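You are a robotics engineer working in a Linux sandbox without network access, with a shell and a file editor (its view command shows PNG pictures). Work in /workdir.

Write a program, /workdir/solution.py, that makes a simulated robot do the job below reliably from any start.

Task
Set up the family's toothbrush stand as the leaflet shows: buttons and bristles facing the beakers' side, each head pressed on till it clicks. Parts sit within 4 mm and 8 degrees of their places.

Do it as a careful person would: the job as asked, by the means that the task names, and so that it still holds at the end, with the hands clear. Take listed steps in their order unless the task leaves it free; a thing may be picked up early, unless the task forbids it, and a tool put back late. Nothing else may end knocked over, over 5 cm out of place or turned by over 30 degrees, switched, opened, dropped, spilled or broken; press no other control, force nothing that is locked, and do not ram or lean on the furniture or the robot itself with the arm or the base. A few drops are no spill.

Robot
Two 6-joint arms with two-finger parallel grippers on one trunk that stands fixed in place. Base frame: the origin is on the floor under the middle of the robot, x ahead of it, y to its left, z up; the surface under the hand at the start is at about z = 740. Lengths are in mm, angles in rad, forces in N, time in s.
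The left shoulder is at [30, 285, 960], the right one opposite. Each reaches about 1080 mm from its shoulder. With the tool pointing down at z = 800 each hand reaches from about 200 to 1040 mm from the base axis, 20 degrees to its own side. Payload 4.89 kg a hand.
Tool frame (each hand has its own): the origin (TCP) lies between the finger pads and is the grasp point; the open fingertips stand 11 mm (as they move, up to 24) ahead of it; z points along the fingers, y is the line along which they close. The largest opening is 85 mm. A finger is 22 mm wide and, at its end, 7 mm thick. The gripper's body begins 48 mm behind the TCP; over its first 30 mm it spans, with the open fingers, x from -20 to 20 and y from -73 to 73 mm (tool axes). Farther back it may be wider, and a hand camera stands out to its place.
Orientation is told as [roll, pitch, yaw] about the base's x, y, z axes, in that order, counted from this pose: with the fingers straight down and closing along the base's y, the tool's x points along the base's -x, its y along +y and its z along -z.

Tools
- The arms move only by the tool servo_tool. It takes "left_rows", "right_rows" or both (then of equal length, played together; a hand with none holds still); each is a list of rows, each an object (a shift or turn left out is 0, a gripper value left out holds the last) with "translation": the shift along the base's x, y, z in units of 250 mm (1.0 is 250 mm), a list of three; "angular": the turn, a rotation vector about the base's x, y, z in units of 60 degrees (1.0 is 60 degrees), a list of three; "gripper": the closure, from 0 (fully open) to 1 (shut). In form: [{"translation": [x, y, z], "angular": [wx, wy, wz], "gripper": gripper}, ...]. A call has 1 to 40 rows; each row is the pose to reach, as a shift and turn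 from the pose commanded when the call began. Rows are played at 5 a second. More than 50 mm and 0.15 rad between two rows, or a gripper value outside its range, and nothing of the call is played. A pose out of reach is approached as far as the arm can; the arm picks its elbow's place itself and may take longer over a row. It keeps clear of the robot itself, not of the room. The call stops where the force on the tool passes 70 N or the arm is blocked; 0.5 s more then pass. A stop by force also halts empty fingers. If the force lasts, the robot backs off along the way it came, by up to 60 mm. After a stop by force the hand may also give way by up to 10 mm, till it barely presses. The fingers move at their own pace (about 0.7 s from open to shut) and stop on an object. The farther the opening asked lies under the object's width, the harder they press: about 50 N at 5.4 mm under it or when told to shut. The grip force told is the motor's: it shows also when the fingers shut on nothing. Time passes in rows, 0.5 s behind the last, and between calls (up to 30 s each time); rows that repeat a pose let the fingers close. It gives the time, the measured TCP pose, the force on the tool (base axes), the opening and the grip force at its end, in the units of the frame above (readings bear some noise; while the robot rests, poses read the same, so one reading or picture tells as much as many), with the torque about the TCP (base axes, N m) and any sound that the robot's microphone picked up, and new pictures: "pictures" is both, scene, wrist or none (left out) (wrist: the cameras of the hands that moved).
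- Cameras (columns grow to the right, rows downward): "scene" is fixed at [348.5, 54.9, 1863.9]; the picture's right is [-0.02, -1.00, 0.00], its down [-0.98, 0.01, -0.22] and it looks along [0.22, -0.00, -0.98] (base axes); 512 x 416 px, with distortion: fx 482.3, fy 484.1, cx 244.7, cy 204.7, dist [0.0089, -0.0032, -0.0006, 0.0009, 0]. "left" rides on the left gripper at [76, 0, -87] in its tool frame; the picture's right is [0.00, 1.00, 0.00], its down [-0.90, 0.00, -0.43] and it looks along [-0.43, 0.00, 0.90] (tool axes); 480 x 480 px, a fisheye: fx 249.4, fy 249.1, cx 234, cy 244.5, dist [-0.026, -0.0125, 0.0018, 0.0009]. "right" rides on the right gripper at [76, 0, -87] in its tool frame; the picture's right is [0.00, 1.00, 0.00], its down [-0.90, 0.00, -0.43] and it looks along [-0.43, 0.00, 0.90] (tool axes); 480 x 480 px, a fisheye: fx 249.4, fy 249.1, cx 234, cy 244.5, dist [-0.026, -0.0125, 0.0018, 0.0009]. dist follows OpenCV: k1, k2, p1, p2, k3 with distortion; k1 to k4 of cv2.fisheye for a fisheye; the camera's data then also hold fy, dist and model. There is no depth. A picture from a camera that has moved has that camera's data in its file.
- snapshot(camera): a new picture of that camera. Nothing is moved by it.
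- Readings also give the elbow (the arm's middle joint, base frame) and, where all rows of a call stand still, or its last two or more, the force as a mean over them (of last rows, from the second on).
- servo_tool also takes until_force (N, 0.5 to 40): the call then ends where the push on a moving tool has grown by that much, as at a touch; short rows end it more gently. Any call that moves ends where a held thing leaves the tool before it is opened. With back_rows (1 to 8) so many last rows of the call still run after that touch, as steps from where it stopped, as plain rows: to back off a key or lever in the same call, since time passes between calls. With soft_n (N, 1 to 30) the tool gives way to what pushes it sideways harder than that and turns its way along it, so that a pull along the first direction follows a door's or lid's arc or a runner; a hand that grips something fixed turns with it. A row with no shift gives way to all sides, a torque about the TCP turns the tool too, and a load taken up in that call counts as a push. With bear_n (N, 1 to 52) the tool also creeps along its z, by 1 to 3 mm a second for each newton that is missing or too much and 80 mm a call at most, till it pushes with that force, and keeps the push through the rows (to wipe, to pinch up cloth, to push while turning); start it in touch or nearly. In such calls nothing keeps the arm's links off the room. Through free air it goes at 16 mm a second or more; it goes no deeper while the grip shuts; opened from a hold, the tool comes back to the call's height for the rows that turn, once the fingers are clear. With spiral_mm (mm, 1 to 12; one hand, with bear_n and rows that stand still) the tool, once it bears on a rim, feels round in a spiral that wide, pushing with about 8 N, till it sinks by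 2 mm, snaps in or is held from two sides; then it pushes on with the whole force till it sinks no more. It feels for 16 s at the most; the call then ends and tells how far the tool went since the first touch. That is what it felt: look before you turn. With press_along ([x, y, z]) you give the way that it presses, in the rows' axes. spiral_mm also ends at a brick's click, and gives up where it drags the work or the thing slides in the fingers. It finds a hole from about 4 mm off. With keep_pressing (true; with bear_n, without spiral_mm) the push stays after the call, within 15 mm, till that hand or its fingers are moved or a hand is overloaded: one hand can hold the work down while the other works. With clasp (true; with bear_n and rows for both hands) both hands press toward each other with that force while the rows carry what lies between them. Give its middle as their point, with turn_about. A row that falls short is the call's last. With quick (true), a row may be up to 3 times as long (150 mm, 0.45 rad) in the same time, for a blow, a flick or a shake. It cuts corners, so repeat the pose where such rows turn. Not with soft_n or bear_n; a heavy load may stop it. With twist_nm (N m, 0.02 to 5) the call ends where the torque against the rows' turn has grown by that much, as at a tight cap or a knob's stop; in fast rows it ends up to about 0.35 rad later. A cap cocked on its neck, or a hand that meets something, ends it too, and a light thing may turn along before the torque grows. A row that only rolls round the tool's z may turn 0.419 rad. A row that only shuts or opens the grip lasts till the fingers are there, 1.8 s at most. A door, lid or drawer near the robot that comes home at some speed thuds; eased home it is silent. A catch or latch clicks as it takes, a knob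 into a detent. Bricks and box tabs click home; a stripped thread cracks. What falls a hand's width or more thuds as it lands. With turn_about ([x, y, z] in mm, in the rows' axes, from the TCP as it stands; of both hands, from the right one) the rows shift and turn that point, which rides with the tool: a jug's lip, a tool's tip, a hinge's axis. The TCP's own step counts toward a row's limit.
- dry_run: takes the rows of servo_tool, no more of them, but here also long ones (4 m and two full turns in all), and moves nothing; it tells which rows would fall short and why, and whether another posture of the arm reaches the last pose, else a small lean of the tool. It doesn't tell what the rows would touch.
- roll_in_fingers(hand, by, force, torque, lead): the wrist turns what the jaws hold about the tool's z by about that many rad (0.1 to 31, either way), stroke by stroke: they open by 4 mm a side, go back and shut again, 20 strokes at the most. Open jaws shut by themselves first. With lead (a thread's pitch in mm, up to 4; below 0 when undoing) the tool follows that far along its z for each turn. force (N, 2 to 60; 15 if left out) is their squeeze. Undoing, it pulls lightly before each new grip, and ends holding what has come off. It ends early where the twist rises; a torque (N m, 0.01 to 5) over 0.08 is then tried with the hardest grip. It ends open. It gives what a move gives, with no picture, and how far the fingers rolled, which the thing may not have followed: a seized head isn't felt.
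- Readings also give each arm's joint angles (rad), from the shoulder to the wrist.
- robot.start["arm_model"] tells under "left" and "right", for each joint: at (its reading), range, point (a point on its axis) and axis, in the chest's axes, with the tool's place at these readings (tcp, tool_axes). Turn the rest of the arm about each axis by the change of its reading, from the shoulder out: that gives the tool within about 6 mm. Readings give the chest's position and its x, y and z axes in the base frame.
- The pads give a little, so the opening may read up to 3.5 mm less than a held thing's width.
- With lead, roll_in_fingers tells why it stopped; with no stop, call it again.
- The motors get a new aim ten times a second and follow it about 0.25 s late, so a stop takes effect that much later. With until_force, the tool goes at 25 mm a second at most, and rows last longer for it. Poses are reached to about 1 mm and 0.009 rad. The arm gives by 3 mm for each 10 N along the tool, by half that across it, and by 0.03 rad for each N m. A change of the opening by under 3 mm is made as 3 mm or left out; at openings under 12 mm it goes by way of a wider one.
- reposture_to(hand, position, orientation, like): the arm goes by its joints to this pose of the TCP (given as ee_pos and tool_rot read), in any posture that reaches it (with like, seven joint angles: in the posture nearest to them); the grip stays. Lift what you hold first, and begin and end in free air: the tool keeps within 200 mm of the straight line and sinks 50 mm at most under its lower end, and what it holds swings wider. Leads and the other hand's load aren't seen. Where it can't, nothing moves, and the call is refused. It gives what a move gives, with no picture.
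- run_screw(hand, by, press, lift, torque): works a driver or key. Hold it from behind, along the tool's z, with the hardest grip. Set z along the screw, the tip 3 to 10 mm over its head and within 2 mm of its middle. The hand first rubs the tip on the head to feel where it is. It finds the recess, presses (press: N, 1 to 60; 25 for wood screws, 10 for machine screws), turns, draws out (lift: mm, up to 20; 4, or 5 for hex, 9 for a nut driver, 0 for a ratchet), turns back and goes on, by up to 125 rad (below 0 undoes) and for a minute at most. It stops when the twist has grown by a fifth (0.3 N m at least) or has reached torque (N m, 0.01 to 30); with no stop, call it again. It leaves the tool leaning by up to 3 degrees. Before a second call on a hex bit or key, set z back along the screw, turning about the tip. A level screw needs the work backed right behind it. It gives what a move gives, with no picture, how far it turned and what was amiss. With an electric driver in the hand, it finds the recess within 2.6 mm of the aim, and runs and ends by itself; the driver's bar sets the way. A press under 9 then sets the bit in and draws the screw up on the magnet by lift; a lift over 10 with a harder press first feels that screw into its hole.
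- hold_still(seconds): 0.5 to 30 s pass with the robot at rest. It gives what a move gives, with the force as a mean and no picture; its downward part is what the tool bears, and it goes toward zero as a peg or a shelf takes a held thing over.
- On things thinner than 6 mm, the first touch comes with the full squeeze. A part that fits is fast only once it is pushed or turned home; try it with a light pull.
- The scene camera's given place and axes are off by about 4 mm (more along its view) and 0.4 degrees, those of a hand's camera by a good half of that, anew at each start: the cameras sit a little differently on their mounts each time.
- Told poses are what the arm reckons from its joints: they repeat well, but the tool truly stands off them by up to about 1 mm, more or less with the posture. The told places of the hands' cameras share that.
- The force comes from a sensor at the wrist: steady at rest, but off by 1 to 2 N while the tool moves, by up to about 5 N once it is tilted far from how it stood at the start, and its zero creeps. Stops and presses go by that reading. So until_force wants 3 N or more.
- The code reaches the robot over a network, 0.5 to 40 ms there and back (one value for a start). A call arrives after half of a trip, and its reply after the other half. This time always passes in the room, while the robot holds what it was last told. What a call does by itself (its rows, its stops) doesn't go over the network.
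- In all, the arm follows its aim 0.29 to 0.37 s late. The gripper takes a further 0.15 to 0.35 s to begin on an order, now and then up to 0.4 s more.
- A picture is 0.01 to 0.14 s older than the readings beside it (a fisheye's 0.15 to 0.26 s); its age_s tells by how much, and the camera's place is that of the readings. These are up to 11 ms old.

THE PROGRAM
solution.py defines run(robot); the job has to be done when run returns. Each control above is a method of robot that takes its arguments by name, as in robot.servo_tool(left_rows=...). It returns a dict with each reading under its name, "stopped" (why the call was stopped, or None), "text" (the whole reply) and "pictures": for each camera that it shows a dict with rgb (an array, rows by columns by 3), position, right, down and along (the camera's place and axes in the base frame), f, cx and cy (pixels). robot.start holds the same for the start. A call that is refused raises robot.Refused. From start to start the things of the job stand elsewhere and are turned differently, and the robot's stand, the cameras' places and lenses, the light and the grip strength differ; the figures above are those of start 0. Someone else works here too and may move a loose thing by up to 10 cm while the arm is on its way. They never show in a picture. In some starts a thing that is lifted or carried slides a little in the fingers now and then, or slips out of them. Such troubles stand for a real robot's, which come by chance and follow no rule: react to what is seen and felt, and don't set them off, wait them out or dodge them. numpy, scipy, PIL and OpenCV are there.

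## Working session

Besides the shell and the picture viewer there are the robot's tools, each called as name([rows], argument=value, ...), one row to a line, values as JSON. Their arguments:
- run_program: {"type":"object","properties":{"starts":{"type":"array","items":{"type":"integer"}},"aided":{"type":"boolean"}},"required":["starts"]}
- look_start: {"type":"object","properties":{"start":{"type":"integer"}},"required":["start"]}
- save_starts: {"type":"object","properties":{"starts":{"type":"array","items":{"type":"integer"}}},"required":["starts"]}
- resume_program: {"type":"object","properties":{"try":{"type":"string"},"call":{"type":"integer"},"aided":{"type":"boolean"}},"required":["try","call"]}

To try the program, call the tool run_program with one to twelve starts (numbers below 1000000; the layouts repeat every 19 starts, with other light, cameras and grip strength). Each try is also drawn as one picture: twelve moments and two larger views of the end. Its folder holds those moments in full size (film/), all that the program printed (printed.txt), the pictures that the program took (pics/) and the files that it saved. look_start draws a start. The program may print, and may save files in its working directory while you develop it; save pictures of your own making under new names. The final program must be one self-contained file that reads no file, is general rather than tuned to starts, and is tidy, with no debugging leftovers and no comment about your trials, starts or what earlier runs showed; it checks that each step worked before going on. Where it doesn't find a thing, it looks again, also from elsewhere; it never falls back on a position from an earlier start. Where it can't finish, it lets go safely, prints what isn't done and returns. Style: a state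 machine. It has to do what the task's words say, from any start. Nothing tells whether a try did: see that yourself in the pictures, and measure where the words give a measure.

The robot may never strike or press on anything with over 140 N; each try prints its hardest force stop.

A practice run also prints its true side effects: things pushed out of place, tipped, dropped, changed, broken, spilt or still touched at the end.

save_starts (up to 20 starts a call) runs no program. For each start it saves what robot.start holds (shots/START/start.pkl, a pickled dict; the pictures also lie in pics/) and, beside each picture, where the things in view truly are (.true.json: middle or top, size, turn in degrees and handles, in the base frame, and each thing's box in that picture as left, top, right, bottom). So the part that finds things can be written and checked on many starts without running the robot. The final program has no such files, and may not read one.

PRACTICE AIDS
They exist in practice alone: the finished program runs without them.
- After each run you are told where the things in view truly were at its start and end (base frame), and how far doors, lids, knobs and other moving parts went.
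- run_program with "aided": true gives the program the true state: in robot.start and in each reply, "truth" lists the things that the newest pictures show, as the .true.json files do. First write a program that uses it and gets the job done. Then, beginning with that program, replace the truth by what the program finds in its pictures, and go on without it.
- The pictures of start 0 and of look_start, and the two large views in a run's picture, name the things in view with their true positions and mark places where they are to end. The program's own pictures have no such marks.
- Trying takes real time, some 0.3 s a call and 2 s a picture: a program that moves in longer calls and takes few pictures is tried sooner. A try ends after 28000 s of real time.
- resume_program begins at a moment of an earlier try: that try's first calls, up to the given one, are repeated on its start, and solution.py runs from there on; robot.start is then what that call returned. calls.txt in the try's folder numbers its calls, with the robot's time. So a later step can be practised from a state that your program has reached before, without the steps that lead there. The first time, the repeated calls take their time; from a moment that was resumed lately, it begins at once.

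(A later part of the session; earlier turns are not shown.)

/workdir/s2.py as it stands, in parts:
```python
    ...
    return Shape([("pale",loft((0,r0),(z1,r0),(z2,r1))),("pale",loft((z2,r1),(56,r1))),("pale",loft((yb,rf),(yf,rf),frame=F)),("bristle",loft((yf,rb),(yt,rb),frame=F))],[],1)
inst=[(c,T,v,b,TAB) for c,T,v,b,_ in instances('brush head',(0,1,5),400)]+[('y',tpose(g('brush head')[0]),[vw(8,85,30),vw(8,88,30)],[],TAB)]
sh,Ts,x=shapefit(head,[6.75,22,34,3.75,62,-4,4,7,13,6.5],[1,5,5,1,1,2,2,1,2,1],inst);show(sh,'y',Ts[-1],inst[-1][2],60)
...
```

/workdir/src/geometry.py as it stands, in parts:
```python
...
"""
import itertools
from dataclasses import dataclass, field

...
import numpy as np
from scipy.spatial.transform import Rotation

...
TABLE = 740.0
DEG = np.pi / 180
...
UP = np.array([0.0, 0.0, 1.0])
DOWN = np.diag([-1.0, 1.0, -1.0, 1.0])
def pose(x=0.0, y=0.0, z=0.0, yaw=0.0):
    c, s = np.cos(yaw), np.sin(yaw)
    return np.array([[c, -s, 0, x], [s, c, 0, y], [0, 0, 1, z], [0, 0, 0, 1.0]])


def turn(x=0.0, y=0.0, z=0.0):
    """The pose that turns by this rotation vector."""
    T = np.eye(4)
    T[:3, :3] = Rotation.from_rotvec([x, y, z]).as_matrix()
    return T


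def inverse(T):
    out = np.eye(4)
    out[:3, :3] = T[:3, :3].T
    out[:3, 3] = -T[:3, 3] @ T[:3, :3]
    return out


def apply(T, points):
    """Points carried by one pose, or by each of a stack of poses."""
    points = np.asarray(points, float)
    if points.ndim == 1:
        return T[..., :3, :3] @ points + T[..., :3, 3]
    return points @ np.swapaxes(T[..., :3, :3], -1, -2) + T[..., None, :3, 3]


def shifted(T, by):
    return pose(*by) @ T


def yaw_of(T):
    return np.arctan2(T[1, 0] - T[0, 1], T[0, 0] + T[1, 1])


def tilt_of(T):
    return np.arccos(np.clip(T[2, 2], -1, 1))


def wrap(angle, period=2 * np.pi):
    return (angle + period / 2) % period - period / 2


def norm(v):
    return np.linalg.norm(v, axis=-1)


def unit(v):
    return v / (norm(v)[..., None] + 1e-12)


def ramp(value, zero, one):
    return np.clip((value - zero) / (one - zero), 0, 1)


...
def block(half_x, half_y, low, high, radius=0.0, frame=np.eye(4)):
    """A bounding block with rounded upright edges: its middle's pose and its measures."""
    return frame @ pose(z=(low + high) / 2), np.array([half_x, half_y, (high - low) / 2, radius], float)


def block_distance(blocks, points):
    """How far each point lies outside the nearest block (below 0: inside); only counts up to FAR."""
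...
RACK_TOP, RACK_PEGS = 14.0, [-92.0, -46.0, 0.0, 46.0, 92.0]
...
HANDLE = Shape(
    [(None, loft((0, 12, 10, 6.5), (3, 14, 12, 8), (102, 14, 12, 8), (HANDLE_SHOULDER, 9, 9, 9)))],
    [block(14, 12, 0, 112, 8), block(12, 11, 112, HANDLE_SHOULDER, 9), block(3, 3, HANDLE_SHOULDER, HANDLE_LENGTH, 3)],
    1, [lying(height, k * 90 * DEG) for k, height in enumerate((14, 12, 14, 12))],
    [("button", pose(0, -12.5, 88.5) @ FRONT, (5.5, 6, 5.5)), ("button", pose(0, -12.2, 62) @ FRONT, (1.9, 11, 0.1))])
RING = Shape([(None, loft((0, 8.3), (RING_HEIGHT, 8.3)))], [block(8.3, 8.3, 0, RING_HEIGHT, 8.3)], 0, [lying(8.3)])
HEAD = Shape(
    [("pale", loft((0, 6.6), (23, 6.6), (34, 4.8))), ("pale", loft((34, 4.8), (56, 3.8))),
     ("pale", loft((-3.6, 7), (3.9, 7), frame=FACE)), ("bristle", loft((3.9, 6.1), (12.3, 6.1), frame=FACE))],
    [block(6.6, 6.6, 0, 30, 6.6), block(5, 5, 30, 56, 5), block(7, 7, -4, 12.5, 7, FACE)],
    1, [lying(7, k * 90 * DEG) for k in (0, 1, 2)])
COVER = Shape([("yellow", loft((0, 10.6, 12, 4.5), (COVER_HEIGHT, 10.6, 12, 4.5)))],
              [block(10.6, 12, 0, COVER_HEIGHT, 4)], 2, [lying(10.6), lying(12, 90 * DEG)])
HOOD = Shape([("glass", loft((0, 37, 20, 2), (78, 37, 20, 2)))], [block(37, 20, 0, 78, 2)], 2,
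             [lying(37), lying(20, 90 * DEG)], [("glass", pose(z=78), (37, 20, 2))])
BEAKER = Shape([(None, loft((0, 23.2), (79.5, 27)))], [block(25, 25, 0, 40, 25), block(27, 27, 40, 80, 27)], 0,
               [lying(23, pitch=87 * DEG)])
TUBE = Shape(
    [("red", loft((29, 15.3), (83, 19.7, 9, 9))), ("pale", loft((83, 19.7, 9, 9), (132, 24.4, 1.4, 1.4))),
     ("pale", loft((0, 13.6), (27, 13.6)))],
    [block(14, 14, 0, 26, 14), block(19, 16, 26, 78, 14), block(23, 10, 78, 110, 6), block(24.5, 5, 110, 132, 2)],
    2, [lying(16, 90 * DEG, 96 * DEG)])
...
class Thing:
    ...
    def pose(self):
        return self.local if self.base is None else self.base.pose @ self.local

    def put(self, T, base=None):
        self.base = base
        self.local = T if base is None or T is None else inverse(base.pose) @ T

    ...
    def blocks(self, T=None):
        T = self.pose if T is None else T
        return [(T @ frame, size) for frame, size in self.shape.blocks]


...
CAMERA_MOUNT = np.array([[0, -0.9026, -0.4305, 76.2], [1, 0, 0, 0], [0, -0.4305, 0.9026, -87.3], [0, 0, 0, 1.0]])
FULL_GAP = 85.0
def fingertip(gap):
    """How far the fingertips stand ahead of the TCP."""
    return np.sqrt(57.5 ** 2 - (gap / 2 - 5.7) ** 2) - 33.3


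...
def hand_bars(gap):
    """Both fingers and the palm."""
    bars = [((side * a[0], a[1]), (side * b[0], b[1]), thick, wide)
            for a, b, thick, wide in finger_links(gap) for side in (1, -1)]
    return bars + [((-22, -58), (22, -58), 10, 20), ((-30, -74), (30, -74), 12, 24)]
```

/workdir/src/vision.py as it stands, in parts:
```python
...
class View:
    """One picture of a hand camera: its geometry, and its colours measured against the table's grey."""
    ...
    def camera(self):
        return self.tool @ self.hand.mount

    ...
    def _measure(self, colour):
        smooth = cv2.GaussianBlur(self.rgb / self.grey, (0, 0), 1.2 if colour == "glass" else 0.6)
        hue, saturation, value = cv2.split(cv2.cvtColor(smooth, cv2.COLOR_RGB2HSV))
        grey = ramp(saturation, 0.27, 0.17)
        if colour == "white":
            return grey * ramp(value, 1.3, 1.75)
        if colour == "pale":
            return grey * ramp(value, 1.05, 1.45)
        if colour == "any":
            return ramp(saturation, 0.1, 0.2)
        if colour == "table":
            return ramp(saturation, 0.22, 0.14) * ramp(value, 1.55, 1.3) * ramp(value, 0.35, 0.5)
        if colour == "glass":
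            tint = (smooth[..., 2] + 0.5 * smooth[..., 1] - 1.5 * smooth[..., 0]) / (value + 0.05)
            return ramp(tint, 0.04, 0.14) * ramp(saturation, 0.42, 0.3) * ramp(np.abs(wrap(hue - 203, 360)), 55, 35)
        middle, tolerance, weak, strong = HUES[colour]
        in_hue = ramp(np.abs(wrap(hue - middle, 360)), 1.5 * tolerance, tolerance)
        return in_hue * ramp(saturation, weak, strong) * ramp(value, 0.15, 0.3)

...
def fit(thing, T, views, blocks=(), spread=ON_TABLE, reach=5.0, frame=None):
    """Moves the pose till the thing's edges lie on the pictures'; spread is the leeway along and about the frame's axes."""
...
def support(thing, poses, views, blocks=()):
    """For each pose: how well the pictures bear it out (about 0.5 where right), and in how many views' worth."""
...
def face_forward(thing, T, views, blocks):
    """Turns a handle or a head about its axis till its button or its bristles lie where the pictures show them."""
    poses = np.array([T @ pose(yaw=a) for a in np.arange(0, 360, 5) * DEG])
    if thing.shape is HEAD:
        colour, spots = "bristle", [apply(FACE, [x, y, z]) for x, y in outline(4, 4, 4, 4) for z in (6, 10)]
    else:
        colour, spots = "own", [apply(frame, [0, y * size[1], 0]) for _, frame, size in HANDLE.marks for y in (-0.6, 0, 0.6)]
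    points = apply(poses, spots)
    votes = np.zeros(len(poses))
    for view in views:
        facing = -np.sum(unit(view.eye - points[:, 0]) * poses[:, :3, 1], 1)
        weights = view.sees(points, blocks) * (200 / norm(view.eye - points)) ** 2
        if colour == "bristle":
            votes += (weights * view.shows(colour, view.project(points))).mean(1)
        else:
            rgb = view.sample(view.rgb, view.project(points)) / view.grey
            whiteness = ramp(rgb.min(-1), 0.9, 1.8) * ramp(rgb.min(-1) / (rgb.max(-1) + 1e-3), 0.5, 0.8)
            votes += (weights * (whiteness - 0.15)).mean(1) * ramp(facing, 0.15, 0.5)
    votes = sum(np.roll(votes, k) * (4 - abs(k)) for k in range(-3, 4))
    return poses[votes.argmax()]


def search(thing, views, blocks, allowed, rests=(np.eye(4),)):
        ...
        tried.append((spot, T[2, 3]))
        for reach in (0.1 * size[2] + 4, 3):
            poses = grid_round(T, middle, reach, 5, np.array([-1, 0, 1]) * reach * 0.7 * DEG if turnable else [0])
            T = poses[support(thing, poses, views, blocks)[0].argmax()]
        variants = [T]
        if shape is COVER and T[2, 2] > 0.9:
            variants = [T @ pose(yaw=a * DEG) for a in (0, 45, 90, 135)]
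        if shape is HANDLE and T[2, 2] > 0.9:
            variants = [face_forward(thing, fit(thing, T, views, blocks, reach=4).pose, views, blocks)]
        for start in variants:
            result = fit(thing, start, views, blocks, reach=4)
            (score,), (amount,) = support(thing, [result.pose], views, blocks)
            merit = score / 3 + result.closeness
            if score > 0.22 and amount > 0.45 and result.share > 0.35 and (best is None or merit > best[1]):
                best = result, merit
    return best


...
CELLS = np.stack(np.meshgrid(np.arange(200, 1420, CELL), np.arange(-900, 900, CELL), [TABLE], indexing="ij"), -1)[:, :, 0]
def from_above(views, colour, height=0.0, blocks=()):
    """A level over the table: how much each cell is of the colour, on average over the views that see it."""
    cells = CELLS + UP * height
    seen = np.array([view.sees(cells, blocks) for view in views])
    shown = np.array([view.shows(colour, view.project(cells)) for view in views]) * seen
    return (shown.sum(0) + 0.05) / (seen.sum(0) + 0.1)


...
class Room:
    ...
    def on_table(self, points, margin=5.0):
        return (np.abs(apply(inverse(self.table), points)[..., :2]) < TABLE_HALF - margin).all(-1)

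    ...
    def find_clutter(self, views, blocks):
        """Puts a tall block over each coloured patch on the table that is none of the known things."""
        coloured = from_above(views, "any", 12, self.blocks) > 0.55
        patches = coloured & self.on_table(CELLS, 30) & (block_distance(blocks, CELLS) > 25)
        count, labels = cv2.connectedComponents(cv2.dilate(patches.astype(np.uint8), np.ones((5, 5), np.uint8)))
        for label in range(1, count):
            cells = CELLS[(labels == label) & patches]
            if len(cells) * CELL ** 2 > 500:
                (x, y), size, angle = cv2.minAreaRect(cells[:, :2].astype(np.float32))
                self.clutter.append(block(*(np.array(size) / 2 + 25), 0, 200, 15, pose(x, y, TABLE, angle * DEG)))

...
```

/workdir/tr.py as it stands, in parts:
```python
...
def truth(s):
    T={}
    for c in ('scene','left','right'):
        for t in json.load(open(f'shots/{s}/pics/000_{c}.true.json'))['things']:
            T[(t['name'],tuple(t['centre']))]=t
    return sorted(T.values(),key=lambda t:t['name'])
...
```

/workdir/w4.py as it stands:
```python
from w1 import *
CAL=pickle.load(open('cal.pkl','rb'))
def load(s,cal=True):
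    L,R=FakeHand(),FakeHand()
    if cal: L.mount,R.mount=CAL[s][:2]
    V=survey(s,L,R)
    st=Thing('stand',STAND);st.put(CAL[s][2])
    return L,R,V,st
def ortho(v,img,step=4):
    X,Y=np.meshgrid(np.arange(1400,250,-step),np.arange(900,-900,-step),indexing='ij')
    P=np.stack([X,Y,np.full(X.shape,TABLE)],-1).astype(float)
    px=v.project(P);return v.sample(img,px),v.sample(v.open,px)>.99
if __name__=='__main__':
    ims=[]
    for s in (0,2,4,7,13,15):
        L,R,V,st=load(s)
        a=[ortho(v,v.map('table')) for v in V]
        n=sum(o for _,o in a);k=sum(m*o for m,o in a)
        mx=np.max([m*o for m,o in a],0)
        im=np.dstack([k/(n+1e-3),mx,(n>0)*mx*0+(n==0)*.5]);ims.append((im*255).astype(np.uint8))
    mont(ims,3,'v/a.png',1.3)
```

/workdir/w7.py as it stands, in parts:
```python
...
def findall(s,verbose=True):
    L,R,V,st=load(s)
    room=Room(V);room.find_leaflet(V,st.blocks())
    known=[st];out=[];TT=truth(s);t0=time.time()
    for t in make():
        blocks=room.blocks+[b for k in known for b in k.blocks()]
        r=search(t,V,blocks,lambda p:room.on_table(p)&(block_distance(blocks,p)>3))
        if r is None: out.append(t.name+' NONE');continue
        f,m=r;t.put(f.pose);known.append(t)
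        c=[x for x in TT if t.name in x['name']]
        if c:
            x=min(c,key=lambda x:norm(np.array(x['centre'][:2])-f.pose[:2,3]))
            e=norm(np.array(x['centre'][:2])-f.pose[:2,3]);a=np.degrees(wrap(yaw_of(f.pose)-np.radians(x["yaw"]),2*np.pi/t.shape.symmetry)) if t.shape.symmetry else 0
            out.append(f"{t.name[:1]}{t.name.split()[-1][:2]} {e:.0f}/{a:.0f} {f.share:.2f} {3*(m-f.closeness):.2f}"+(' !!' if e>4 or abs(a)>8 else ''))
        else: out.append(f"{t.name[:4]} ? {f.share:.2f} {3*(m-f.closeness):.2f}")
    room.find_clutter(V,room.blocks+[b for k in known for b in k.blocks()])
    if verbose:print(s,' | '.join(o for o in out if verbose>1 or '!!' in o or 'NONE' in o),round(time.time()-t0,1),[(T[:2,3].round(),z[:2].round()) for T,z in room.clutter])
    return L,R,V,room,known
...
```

```bash
cd /workdir && python - <<'EOF'
s=open('src/vision.py').read()
s=s.replace('''        """Puts a tall block over each coloured patch on the table that is none of the known things."""
        coloured = from_above(views, "any", 12, self.blocks) > 0.55
        patches = coloured & self.on_table(CELLS, 30) & (block_distance(blocks, CELLS) > 25)
''','''        """Puts a tall block over each bright patch that hides the table and is none of the known things."""
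        bright = (from_above(views, "bright", 70, self.blocks) > 0.5) & (self.bare < -0.1)
        patches = bright & self.on_table(CELLS, 30) & (block_distance(blocks, CELLS) > 25)
''')
s=s.replace('''        if colour == "any":
            return ramp(saturation, 0.1, 0.2)
''','''        if colour == "bright":
            return grey * ramp(value, 1.55, 1.85)
''')
s=s.replace("block(*(np.array(size) / 2 + 25), 0, 200, 15,","block(*(np.array(size) / 2 + 35), 0, 200, 20,")
s=s.replace('''            whiteness = ramp(rgb.min(-1), 0.9, 1.8) * ramp(rgb.min(-1) / (rgb.max(-1) + 1e-3), 0.5, 0.8)
            votes += (weights * (whiteness - 0.15)).mean(1) * ramp(facing, 0.15, 0.5)
''','''            whiteness = ramp(rgb.min(-1), 1.1, 1.6) * ramp(rgb.min(-1) / (rgb.max(-1) + 1e-3), 0.55, 0.75)
            votes += (weights * (whiteness - 0.04)).mean(1) * ramp(facing, 0.15, 0.5)
''')
s=s.replace('''            variants = [face_forward(thing, fit(thing, T, views, blocks, reach=4).pose, views, blocks)]
''','''            variants = [face_forward(thing, fit(thing, T @ pose(yaw=a), views, blocks, (8, 8, *[1e-5] * 4), 4).pose,
                                     views, blocks) for a in (0, 90 * DEG)]
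''')
open('src/vision.py','w').write(s)
EOF
sed -i 's/\[(T\[:2,3\].round(),z\[:2\].round()) for T,z in room.clutter\]/[(apply(inverse(room.table),T[:3,3])[:2].round(),z[:2].round()) for T,z in room.clutter]/' w7.py
(python w7.py 0 1 2 3 4 5 6 7 8 9 > v/o1.txt 2>&1 & python w7.py 10 11 12 13 14 15 16 17 18 > v/o2.txt 2>&1; wait); cat v/o1.txt v/o2.txt | sed 's/array//g'
```

```text
0  7.4 [(([235., 557.]), ([149.,  59.]))]
1  7.1 [(([ 249., -612.]), ([ 65., 103.])), (([238., 558.]), ([140.,  59.]))]
2  6.6 [(([238., 555.]), ([141.,  60.])), (([ 289., -617.]), ([59., 63.]))]
3  6.6 [(([257., 551.]), ([146.,  69.])), (([ 278., -482.]), ([43., 73.])), (([ 306., -111.]), ([ 45., 126.]))]
4  7.8 [(([215., 527.]), ([97., 59.]))]
5  7.3 [(([-310.,  629.]), ([47., 43.])), (([241., 557.]), ([148.,  59.]))]
6  7.5 [(([247., 555.]), ([148.,  61.])), (([ 296., -629.]), ([44., 60.]))]
7  7.2 [(([255., 560.]), ([137.,  59.])), (([ 268., -578.]), ([101.,  83.]))]
8  7.1 [(([246., 558.]), ([146.,  64.]))]
9  6.8 [(([257., 554.]), ([132.,  64.]))]
10  6.9 [(([242., 554.]), ([150.,  64.]))]
11  7.1 [(([239., 557.]), ([148.,  59.]))]
12  6.5 [(([248., 554.]), ([144.,  61.]))]
13  7.5 [(([250., 554.]), ([147.,  60.])), (([ 303., -587.]), ([53., 49.]))]
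14  7.5 [(([247., 552.]), ([149.,  63.]))]
15  6.5 [(([220., 495.]), ([125.,  59.])), (([ 284., -580.]), ([63., 67.])), (([300., 620.]), ([59., 51.]))]
16  7.3 [(([251., 556.]), ([145.,  59.]))]
17  8.2 [(([-296.,  635.]), ([57., 41.])), (([238., 554.]), ([147.,  59.]))]
18  7.1 [(([230., 541.]), ([169.,  64.]))]
```

```bash
cd /workdir
cat > src/planning.py <<'EOF'
# ---------------------------------------------------------------- reach and clearance

SHOULDER = np.array([60.0, 420.0, 960.0])
UPPER_ARM, FOREARM, WRIST_ASIDE, WRIST_AHEAD, WRIST_TO_TCP = 425.0, 392.0, 134.0, 100.0, 242.0
MAX_STRETCH, MAX_ROLL, MAX_HEIGHT = 804.0, 2.95, 1080.0


def tool_down(x, y, z, yaw=0.0):
    return pose(x, y, z, yaw) @ DOWN


class Posture:
    """How an arm stands for each of a stack of tool poses."""

    def __init__(self, side, tools):
        base = SHOULDER * [1, side, 1]
        along, back = tools[:, :3, 2], -tools[:, :3, 0]
        wrist = tools[:, :3, 3] - WRIST_TO_TCP * along
        span = wrist - base
        self.radius = norm(span[:, :2])
        self.pan = np.arctan2(span[:, 1], span[:, 0]) + side * np.arcsin(np.minimum(1, WRIST_ASIDE / self.radius))
        self.outward = np.c_[np.cos(self.pan), np.sin(self.pan), np.zeros(len(tools))]
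        left = np.cross(UP, self.outward)
        ahead = unit(np.cross(along, left))
        middle = wrist - WRIST_AHEAD * ahead
        root = middle + side * WRIST_ASIDE * left
        self.stretch = norm(root - base)
        self.roll = np.arctan2(-np.sum(np.cross(ahead, back) * along, 1), np.sum(ahead * back, 1))
        bend = (UPPER_ARM ** 2 + self.stretch ** 2 - FOREARM ** 2) / (2 * UPPER_ARM * self.stretch)
        rise = np.arcsin((root - base)[:, 2] / self.stretch) + np.arccos(np.clip(bend, -1, 1))
        elbow = base + UPPER_ARM * (np.cos(rise)[:, None] * self.outward + np.sin(rise)[:, None] * UP)
        self.centres = np.stack([middle, middle - 20 * ahead, (middle + root) / 2]
                                + list(np.linspace(root, elbow, 7)), 1)
        self.radii = np.array([50, 48, 48, 60, 48, 46, 46, 48, 55, 70.0])

    @property
    def reachable(self):
        return (self.stretch <= MAX_STRETCH) & (np.abs(self.roll) <= MAX_ROLL) & (self.radius > 230)


@functools.cache
def hand_balls(gap):
    """The hand with its camera as balls in the tool frame: x, y, z, radius."""
    balls = [(x, side * (gap / 2 + y), fingertip(gap), 0) for x in (-11, 11) for y in (0, 7.5) for side in (1, -1)]
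    for a, b, thick, wide in hand_bars(gap):
        for y, z in np.linspace(a, b, int(norm(np.subtract(b, a)) / (1.6 * thick)) + 2):
            balls += [(x, y, z, thick) for x in np.linspace(thick - wide, wide - thick, 2 + int(wide > 2 * thick))]
    balls += [(0, y, -98, 32) for y in (-12, 12)] + [(0, 0, z, 41) for z in (-125, -155, -185)]
    balls += [(0, 0, z, 50) for z in (-225, -260)] + [(48, 0, -104, 14), (62, 0, -100, 14)]
    balls += [(80 + x, y, -96 + z, 12) for x, y, z in itertools.product((-7, 7), repeat=3)]
    balls += [(-44, y, z, 15) for y in (-10, 10) for z in (-90, -106)]
    return np.array(balls, float)


def load_balls(thing, held):
    """A held thing as points in the tool frame."""
    rings = [np.linspace(a, b, 4)[:, ::4] for _, piece in thing.pieces for a, b in zip(piece, piece[1:])]
    points = apply(held, np.concatenate(rings).reshape(-1, 3))
    return np.c_[points, np.ones(len(points))]


def distance(tools, balls, blocks):
    return (block_distance(blocks, apply(tools, balls[:, :3])) - balls[:, 3]).min(-1)


def clearance(side, tools, balls, blocks):
    """For each tool pose, the room left between the arm with these balls and the blocks or the table."""
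    arm = Posture(side, tools)
    over_table = (apply(tools, balls[:, :3])[..., 2] - balls[:, 3] - TABLE).min(-1)
    return np.min([distance(tools, balls, blocks), (block_distance(blocks, arm.centres) - arm.radii).min(-1),
                   (arm.centres[..., 2] - arm.radii - TABLE).min(-1), 12 * over_table], 0)


def arm_blocks(side, tool):
    arm = Posture(side, tool[None])
    return ([block(r, r, -r, r, r, pose(*c)) for c, r in zip(arm.centres[0], arm.radii)]
            + [block(78, 76, -310, 25, 30, tool @ pose(x=20))])


# ---------------------------------------------------------------- paths

def coordinates(tool):
    """A tool pose as x, y, z, the turn about the upright, and the lean as a rotation vector."""
    upright = tool @ DOWN
    lean = unit(np.cross(UP, upright[:3, 2])) * tilt_of(upright)
    return np.r_[tool[:3, 3], yaw_of(upright), lean[:2]]


def through(corners):
    """Tool poses in small steps through these coordinates, and the leg that each lies on."""
    legs = []
    for a, b in zip(corners, corners[1:]):
        count = int(max(norm(b[:3] - a[:3]) / 7, norm(b[3:] - a[3:]) / 0.04)) + 1
        legs.append(np.linspace(a, b, count + 1)[1:])
    steps = np.vstack(legs)
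    tools = np.tile(np.eye(4), (len(steps), 1, 1))
    turns = Rotation.from_rotvec(np.c_[steps[:, 4:], np.zeros(len(steps))]) * Rotation.from_rotvec(steps[:, 3:4] * UP)
    tools[:, :3, :3], tools[:, :3, 3] = turns.as_matrix() @ DOWN[:3, :3], steps[:, :3]
    return tools, np.repeat(np.arange(len(legs)), [len(leg) for leg in legs])


def within_reach(side, tools, limit=MAX_STRETCH):
    """The poses, each drawn towards the shoulder as far as the arm needs."""
    tools = tools.copy()
    for _ in range(5):
        arm = Posture(side, tools)
        tools[:, :3, 3] -= arm.outward * np.maximum(arm.stretch - limit, 0)[:, None]
    return tools


def route(side, start, goal, balls, blocks, lowest=0.0):
    """A path up, across and down with the room left at each step; None where there is no free one."""
    ends = Posture(side, np.array([start, goal]))
    first, last = coordinates(start), coordinates(goal)
    winding = np.diff(ends.roll + ends.pan)[0]
    last[3] = first[3] + winding + wrap(last[3] - first[3] - winding)
    lowest = min(max(lowest, first[2], last[2]), MAX_HEIGHT)
    best = (5.0, None)
    for detour in (False, True):
        for height in np.linspace(lowest, MAX_HEIGHT, int((MAX_HEIGHT - lowest) / 30) + 2):
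            up, over = first.copy(), last.copy()
            up[2] = over[2] = height
            nearer = [np.r_[min(c[0], 600), c[1:]] for c in (up, over)] if detour else []
            tools, legs = through([first, up, *nearer, over, last])
            tools = within_reach(side, tools, max(MAX_STRETCH, *ends.stretch) + 0.5)
            arm = Posture(side, tools)
            if np.abs(np.unwrap(arm.roll)).max() > 3.08 or arm.radius.min() < 200:
                continue
            room = clearance(side, tools, balls, blocks)
            across = room[(legs > 0) & (legs < legs[-1])].min()
            if room.min() > min(3.0, room[0] - 1, room[-1] - 1) and across > best[0]:
                best = across, (tools, room)
                if across > 24:
                    return best[1]
    return best[1]


# ---------------------------------------------------------------- grips

@dataclass(frozen=True)
class Grip:
    turns: tuple        # of the tool about the part's axis, in degrees; at 90 the camera faces the front
    height: float       # of the spot on the part's axis that the pads close on
    depth: float        # how far the fingertips reach past that spot
    width: float
    squeeze: float      # how far under the width the fingers are sent
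    cost: float = 0.0
    corner: float = 0.0  # a leaning hand takes the part this much nearer to the pads' lower corner

    @property
    def opening(self):
        return min(self.width + 15, FULL_GAP)

    @property
    def release(self):
        return self.width + 6

    def grasp(self, yaw, tilt):
        """The tool's pose in the part's frame."""
        return (pose(z=self.height, yaw=yaw) @ turn(y=-tilt) @ DOWN
                @ pose(x=-self.corner * np.sign(tilt), z=self.depth - fingertip(self.width)))


ALL_ROUND = tuple(range(0, 360, 15))
ACROSS, LENGTHWISE = (90, 270), (0, 180)
TILTS = np.array([0, 10, -10, 20, -20, 30, -30, 40, -40, 50, -50, 60, -60, 90, -90]) * DEG
GRIPS = {
    HANDLE: [Grip((90,), 100, 7, 28, 6), Grip((270,), 100, 7, 28, 6, 0.5), Grip(LENGTHWISE, 108, 7, 23.5, 6, 8)],
    RING: [Grip(ALL_ROUND, 5.5, 3.5, 16.3, 3.8, corner=7.5)],
    HEAD: [Grip((90,), 62, 15, 14, 7), Grip((270,), 62, 15, 14, 7, 0.5), Grip(ALL_ROUND, 17, 9, 13.3, 6, 4)],
    COVER: [Grip(ACROSS, 18, 10, 21.2, 3.7), Grip(LENGTHWISE, 18, 10, 24, 3.7, 0.5)],
    HOOD: [Grip(LENGTHWISE, 64, 14, 40, 3.2), Grip(ACROSS, 64, 14, 74, 3.2, 2)],
    BEAKER: [Grip(ALL_ROUND, 76, 18, 53, 3.5)],
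    TUBE: [Grip(LENGTHWISE, 92, 16, 21, 5.3), Grip(ACROSS, 92, 16, 44, 7, 2)],
}


@dataclass
class Plan:
    cost: float
    side: int
    thing: Thing
    grip: Grip
    grasp: np.ndarray   # the tool in the part's frame
    spin: float         # the part's turn about its axis at the goal, where that makes no difference


def pose_cost(side, tools, lift, gap, blocks, touching):
    """How awkward each pose is to work at and to leave straight up; infinite where it can't be done."""
    raised = np.array([shifted(tools, UP * height) for height in (0, lift / 2, lift)])
    arms = [Posture(side, level) for level in raised[::2]]
    lean = np.arccos(np.clip(-tools[:, 2, 2], -1, 1))
    possible = arms[0].reachable & arms[1].reachable & (lean < 62 * DEG)
    cost = np.full(len(tools), np.inf)
    if possible.any():
        poses, balls = raised[:, possible].reshape(-1, 4, 4), hand_balls(gap)
        room = clearance(side, poses, balls, blocks).reshape(3, -1).min(0)
        fits = distance(poses, balls, touching).reshape(3, -1).min(0) > 0.3
        cost[possible] = np.where(fits & (room > 1.5), 6 * ramp(room, 14, 1.5) ** 2, np.inf)
    return (cost + lean / (20 * DEG) + (lean / (45 * DEG)) ** 4 + 0.7 * ramp(arms[1].stretch, 785, MAX_STRETCH)
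            + ramp(np.abs(arms[0].roll), 2.6, MAX_ROLL))


def spins(shape):
    """The turns about a part's axis that leave it the same."""
    return np.arange(0, 360, 360 / shape.symmetry if shape.symmetry else 15) * DEG


def grip_costs(side, thing, T, lift, opened, blocks, touching):
    """For each grip, a table of the costs of its turns (rows) and tilts (columns) on the thing at T."""
    tables = []
    for grip in GRIPS[thing.shape]:
        tools = np.array([T @ grip.grasp(yaw * DEG, tilt) for yaw in grip.turns for tilt in TILTS])
        cost = pose_cost(side, tools, lift, grip.opening if opened else grip.release, blocks, touching + thing.blocks(T))
        cost[np.abs(tools[:, 2, 1]) > 0.2] = np.inf
        tables.append(cost.reshape(len(grip.turns), -1))
    return tables


def pair_up(side, thing, picks, places, turned):
    """The plans that a pick and a place allow together; turned is the turn from the one to the other."""
    plans = []
    period = 360 / thing.shape.symmetry if thing.shape.symmetry else 15
    for grip, pick, place in zip(GRIPS[thing.shape], picks, places):
        spin = np.subtract.outer(grip.turns, grip.turns).T
        cost = np.where((spin % period == 0)[..., None], pick[:, None] + place[None], np.inf)
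        cost += grip.cost + 0.15 * np.abs(wrap(turned + spin * DEG))[..., None]
        for index in np.argsort(cost, axis=None)[:12]:
            a, b, t = np.unravel_index(index, cost.shape)
            if np.isfinite(cost[a, b, t]):
                plans.append(Plan(cost[a, b, t], side, thing, grip, grip.grasp(grip.turns[a] * DEG, TILTS[t]),
                                  spin[a, b] * DEG))
    return plans
EOF
cat > src/motion.py <<'EOF'
# ---------------------------------------------------------------- the hands

class Trouble(Exception):
    """Something did not go as it should; the job looks at it afresh."""


class Hand:
    """One arm with its gripper and camera. It keeps the pose that it last commanded, as rows count from there."""

    def __init__(self, robot, name):
        self.robot, self.name = robot, name
        self.side = 1 if name == "left" else -1
        self.mount = CAMERA_MOUNT
        self.calibrated = False
        self.load = None            # the thing in the fingers
        self.held = None            # its pose in the tool frame
        self.heard = ""
        self._read(robot.start)
        self.aim = self.pose

    def _read(self, reply):
        self.pose = pose(*reply[self.name + "_ee_pos"])
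        self.pose[:3, :3] = Rotation.from_euler("xyz", reply[self.name + "_tool_rot"]).as_matrix() @ DOWN[:3, :3]
        self.gap = reply[self.name + "_finger_gap"]
        self.squeeze = reply[self.name + "_grip_force"]
        self.force = np.array(reply[self.name + "_contact_force"])
        self.heard += " ".join(line for line in reply.get("text", "").splitlines() if line.startswith("heard"))
        self.picture = reply.get("pictures", {}).get(self.name)

    def play(self, poses, gap=None, look=False, **options):
        """Plays the poses as rows. Returns why the arm stopped short, or None."""
        poses = list(poses) + [poses[-1]] * (2 if look else 1)
        while poses:
            batch, poses = poses[:40], poses[40:]
            rows = [{"translation": ((T[:3, 3] - self.aim[:3, 3]) / 250).tolist(),
                     "angular": (Rotation.from_matrix(T[:3, :3] @ self.aim[:3, :3].T).as_rotvec() / (60 * DEG)).tolist()}
                    for T in batch]
            if gap is not None:
                rows[0]["gripper"] = float(np.clip(1 - gap / FULL_GAP, 0, 1))
            pictures = "wrist" if look and not poses else "none"
            reply = self.robot.servo_tool(**{self.name + "_rows": rows}, pictures=pictures, **options)
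            self._read(reply)
            self.aim = self.pose if reply["stopped"] else batch[-1]
            if reply["stopped"]:
                log("stopped", reply["stopped"], self.pose[:3, 3], self.force)  # dbg
                return reply["stopped"]
        return None

    def line(self, goal, step):
        """Poses from the commanded one straight to the goal, at most step mm apart."""
        shift = goal[:3, 3] - self.aim[:3, 3]
        spin = Rotation.from_matrix(goal[:3, :3] @ self.aim[:3, :3].T).as_rotvec()
        count = int(max(norm(shift) / step, norm(spin) / min(0.14, 0.012 * step))) + 1
        return [pose(*self.aim[:3, 3] + shift * k) @ turn(*spin * k) @ pose(*-self.aim[:3, 3]) @ self.aim
                for k in np.linspace(0, 1, count + 1)[1:]]

    def move(self, goal, step=12.0, **options):
        self._run(self.line(goal, step), **options)

    def touch(self, goal, force, step):
        """Goes straight towards the goal till something pushes back; tells whether it did."""
        return self.play(self.line(goal, step), until_force=force) is not None

    def follow(self, tools, room, **options):
        """Follows a path, the more slowly the less room there is."""
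        pace = np.clip(8 + minimum_filter1d(room, 9), 12, 46)
        rows = [self.aim]
        for T, following, step in zip(tools, tools[1:], pace):
            spin = Rotation.from_matrix(following[:3, :3] @ rows[-1][:3, :3].T).magnitude()
            if norm(following[:3, 3] - rows[-1][:3, 3]) > step or spin > 0.14:
                rows.append(T)
        self._run(rows[1:] + [tools[-1]], **options)

    def _run(self, poses, **options):
        stopped = self.play(poses, **options)
        if stopped:
            raise Trouble(f"the {self.name} arm stopped: {stopped}")

    def set_gap(self, gap, look=False):
        self._run([self.aim], gap=gap, look=look)

    def view(self):
        picture = self.picture or self.robot.snapshot(camera=self.name)["pictures"][self.name]
        self.picture = None
        return View(picture, self)

    @property
    def balls(self):
        own = hand_balls(round(self.gap))
        return own if self.load is None else np.vstack([own, load_balls(self.load, self.held)])
EOF
sed -i 's/^import itertools/import functools\nimport itertools/; s/^from dataclasses import dataclass, field/from dataclasses import dataclass, field\nfrom enum import Enum, auto/; s/^from scipy.spatial.transform import Rotation/from scipy.ndimage import minimum_filter1d\nfrom scipy.spatial.transform import Rotation/' src/geometry.py
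cat > w9.py <<'EOF'
from w7 import *
out={}
for s in range(19):
    L,R,V,room,known=findall(s,False)
    rack=known[1];heads=[]
    bl=[b for k in known for b in k.blocks() if k is not rack]
    for x in RACK_PEGS:
        h=Thing('head',HEAD);T=face_forward(h,rack.pose@pose(x,0,RACK_TOP),V,bl);f=fit(h,T,V,bl,(1,1,1e-3,1e-5,1e-5,.1),3);h.put(f.pose);heads.append((h,f,support(h,[f.pose],V,bl)))
    ty=[t for t in truth(s) if 'brush head' in t['name']][0]
    print(s,ty['yaw'],round(np.degrees(yaw_of(rack.pose))),[(round(np.degrees(yaw_of(h.pose))),round(f.share,2),round(float(sp[0][0]),2)) for h,f,sp in heads],apply(inverse(rack.pose),np.array(ty['centre'])).round(1))
    out[s]=dict(table=room.table,walls=room.walls,blocks=room.blocks,things=[(k.name,k.colour,k.pose) for k in known+[h for h,_,_ in heads]])
pickle.dump(out,open('worlds.pkl','wb'))
EOF
python w9.py | sed 's/np.float64//g'
```

```text
0 -106.0 74 [(-106, 0.89, 0.54), (-106, 0.84, 0.51), (-108, 0.79, 0.5), (-108, 0.8, 0.51), (-107, 0.84, 0.56)] [94.3  1.8 48. ]
1 -90.0 90 [(-88, 0.83, 0.5), (-89, 0.77, 0.45), (-91, 0.79, 0.42), (-88, 0.72, 0.39), (-91, 0.79, 0.45)] [93.7  2.1 48. ]
2 -88.0 92 [(-89, 0.86, 0.5), (-89, 0.78, 0.45), (-86, 0.67, 0.42), (-88, 0.68, 0.45), (-88, 0.73, 0.49)] [93.5  2.3 48. ]
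3 -117.0 63 [(-113, 0.87, 0.51), (-115, 0.86, 0.47), (-116, 0.79, 0.47), (-115, 0.78, 0.46), (-111, 0.77, 0.48)] [91.5  3.  48. ]
4 -95.0 85 [(-98, 0.67, 0.48), (-99, 0.63, 0.41), (-97, 0.63, 0.36), (-98, 0.6, 0.4), (-97, 0.65, 0.43)] [94.6  3.3 48. ]
5 -104.0 76 [(-103, 0.77, 0.54), (-104, 0.79, 0.49), (-108, 0.7, 0.46), (-104, 0.69, 0.44), (-106, 0.74, 0.5)] [91.5  0.5 48. ]
6 -104.0 76 [(-103, 0.88, 0.58), (-104, 0.85, 0.54), (-104, 0.85, 0.51), (-105, 0.81, 0.5), (-106, 0.78, 0.54)] [94.9  2.5 48. ]
7 -86.0 94 [(-85, 0.84, 0.53), (-83, 0.82, 0.47), (-84, 0.79, 0.47), (-85, 0.82, 0.47), (-87, 0.82, 0.51)] [93.5  3.7 48. ]
8 -90.0 90 [(-86, 0.81, 0.51), (-85, 0.73, 0.44), (-89, 0.71, 0.41), (-86, 0.71, 0.4), (-87, 0.68, 0.44)] [92.6  4.  48. ]
9 -94.0 86 [(-95, 0.84, 0.52), (-94, 0.81, 0.45), (-93, 0.76, 0.44), (-93, 0.79, 0.47), (-92, 0.78, 0.5)] [93.7  3.4 48. ]
10 -104.0 77 [(-102, 0.86, 0.54), (-103, 0.81, 0.51), (-102, 0.76, 0.5), (-103, 0.78, 0.51), (-102, 0.79, 0.54)] [94.3  3.2 48. ]
11 -81.0 98 [(-77, 0.74, 0.53), (-78, 0.64, 0.5), (-78, 0.63, 0.48), (-77, 0.58, 0.44), (-76, 0.57, 0.48)] [89.9  2.  48. ]
12 -94.0 86 [(-93, 0.86, 0.52), (-90, 0.83, 0.49), (-89, 0.78, 0.48), (-86, 0.79, 0.5), (-90, 0.78, 0.54)] [90.7  3.8 48. ]
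13 -97.0 83 [(-97, 0.89, 0.55), (-98, 0.87, 0.54), (-99, 0.84, 0.55), (-98, 0.84, 0.54), (-98, 0.88, 0.57)] [93.7  3.4 48. ]
14 -71.0 109 [(-71, 0.84, 0.56), (-71, 0.77, 0.53), (-72, 0.73, 0.51), (-70, 0.76, 0.5), (-72, 0.72, 0.53)] [94.2  2.3 48. ]
15 -118.0 62 [(-112, 0.89, 0.56), (-116, 0.84, 0.55), (-118, 0.83, 0.55), (-116, 0.81, 0.5), (-116, 0.84, 0.53)] [92.   2.4 48. ]
16 -89.0 90 [(-89, 0.83, 0.54), (-88, 0.83, 0.5), (-91, 0.84, 0.48), (-88, 0.81, 0.49), (-89, 0.79, 0.5)] [93.9  4.3 48. ]
17 -112.0 68 [(-111, 0.71, 0.5), (-114, 0.65, 0.43), (-112, 0.56, 0.42), (-110, 0.62, 0.47), (-111, 0.66, 0.5)] [92.4  1.7 48. ]
18 -55.0 125 [(-48, 0.88, 0.5), (-48, 0.79, 0.48), (-49, 0.75, 0.45), (-50, 0.75, 0.43), (-50, 0.8, 0.46)] [94.3  3.4 48. ]
```

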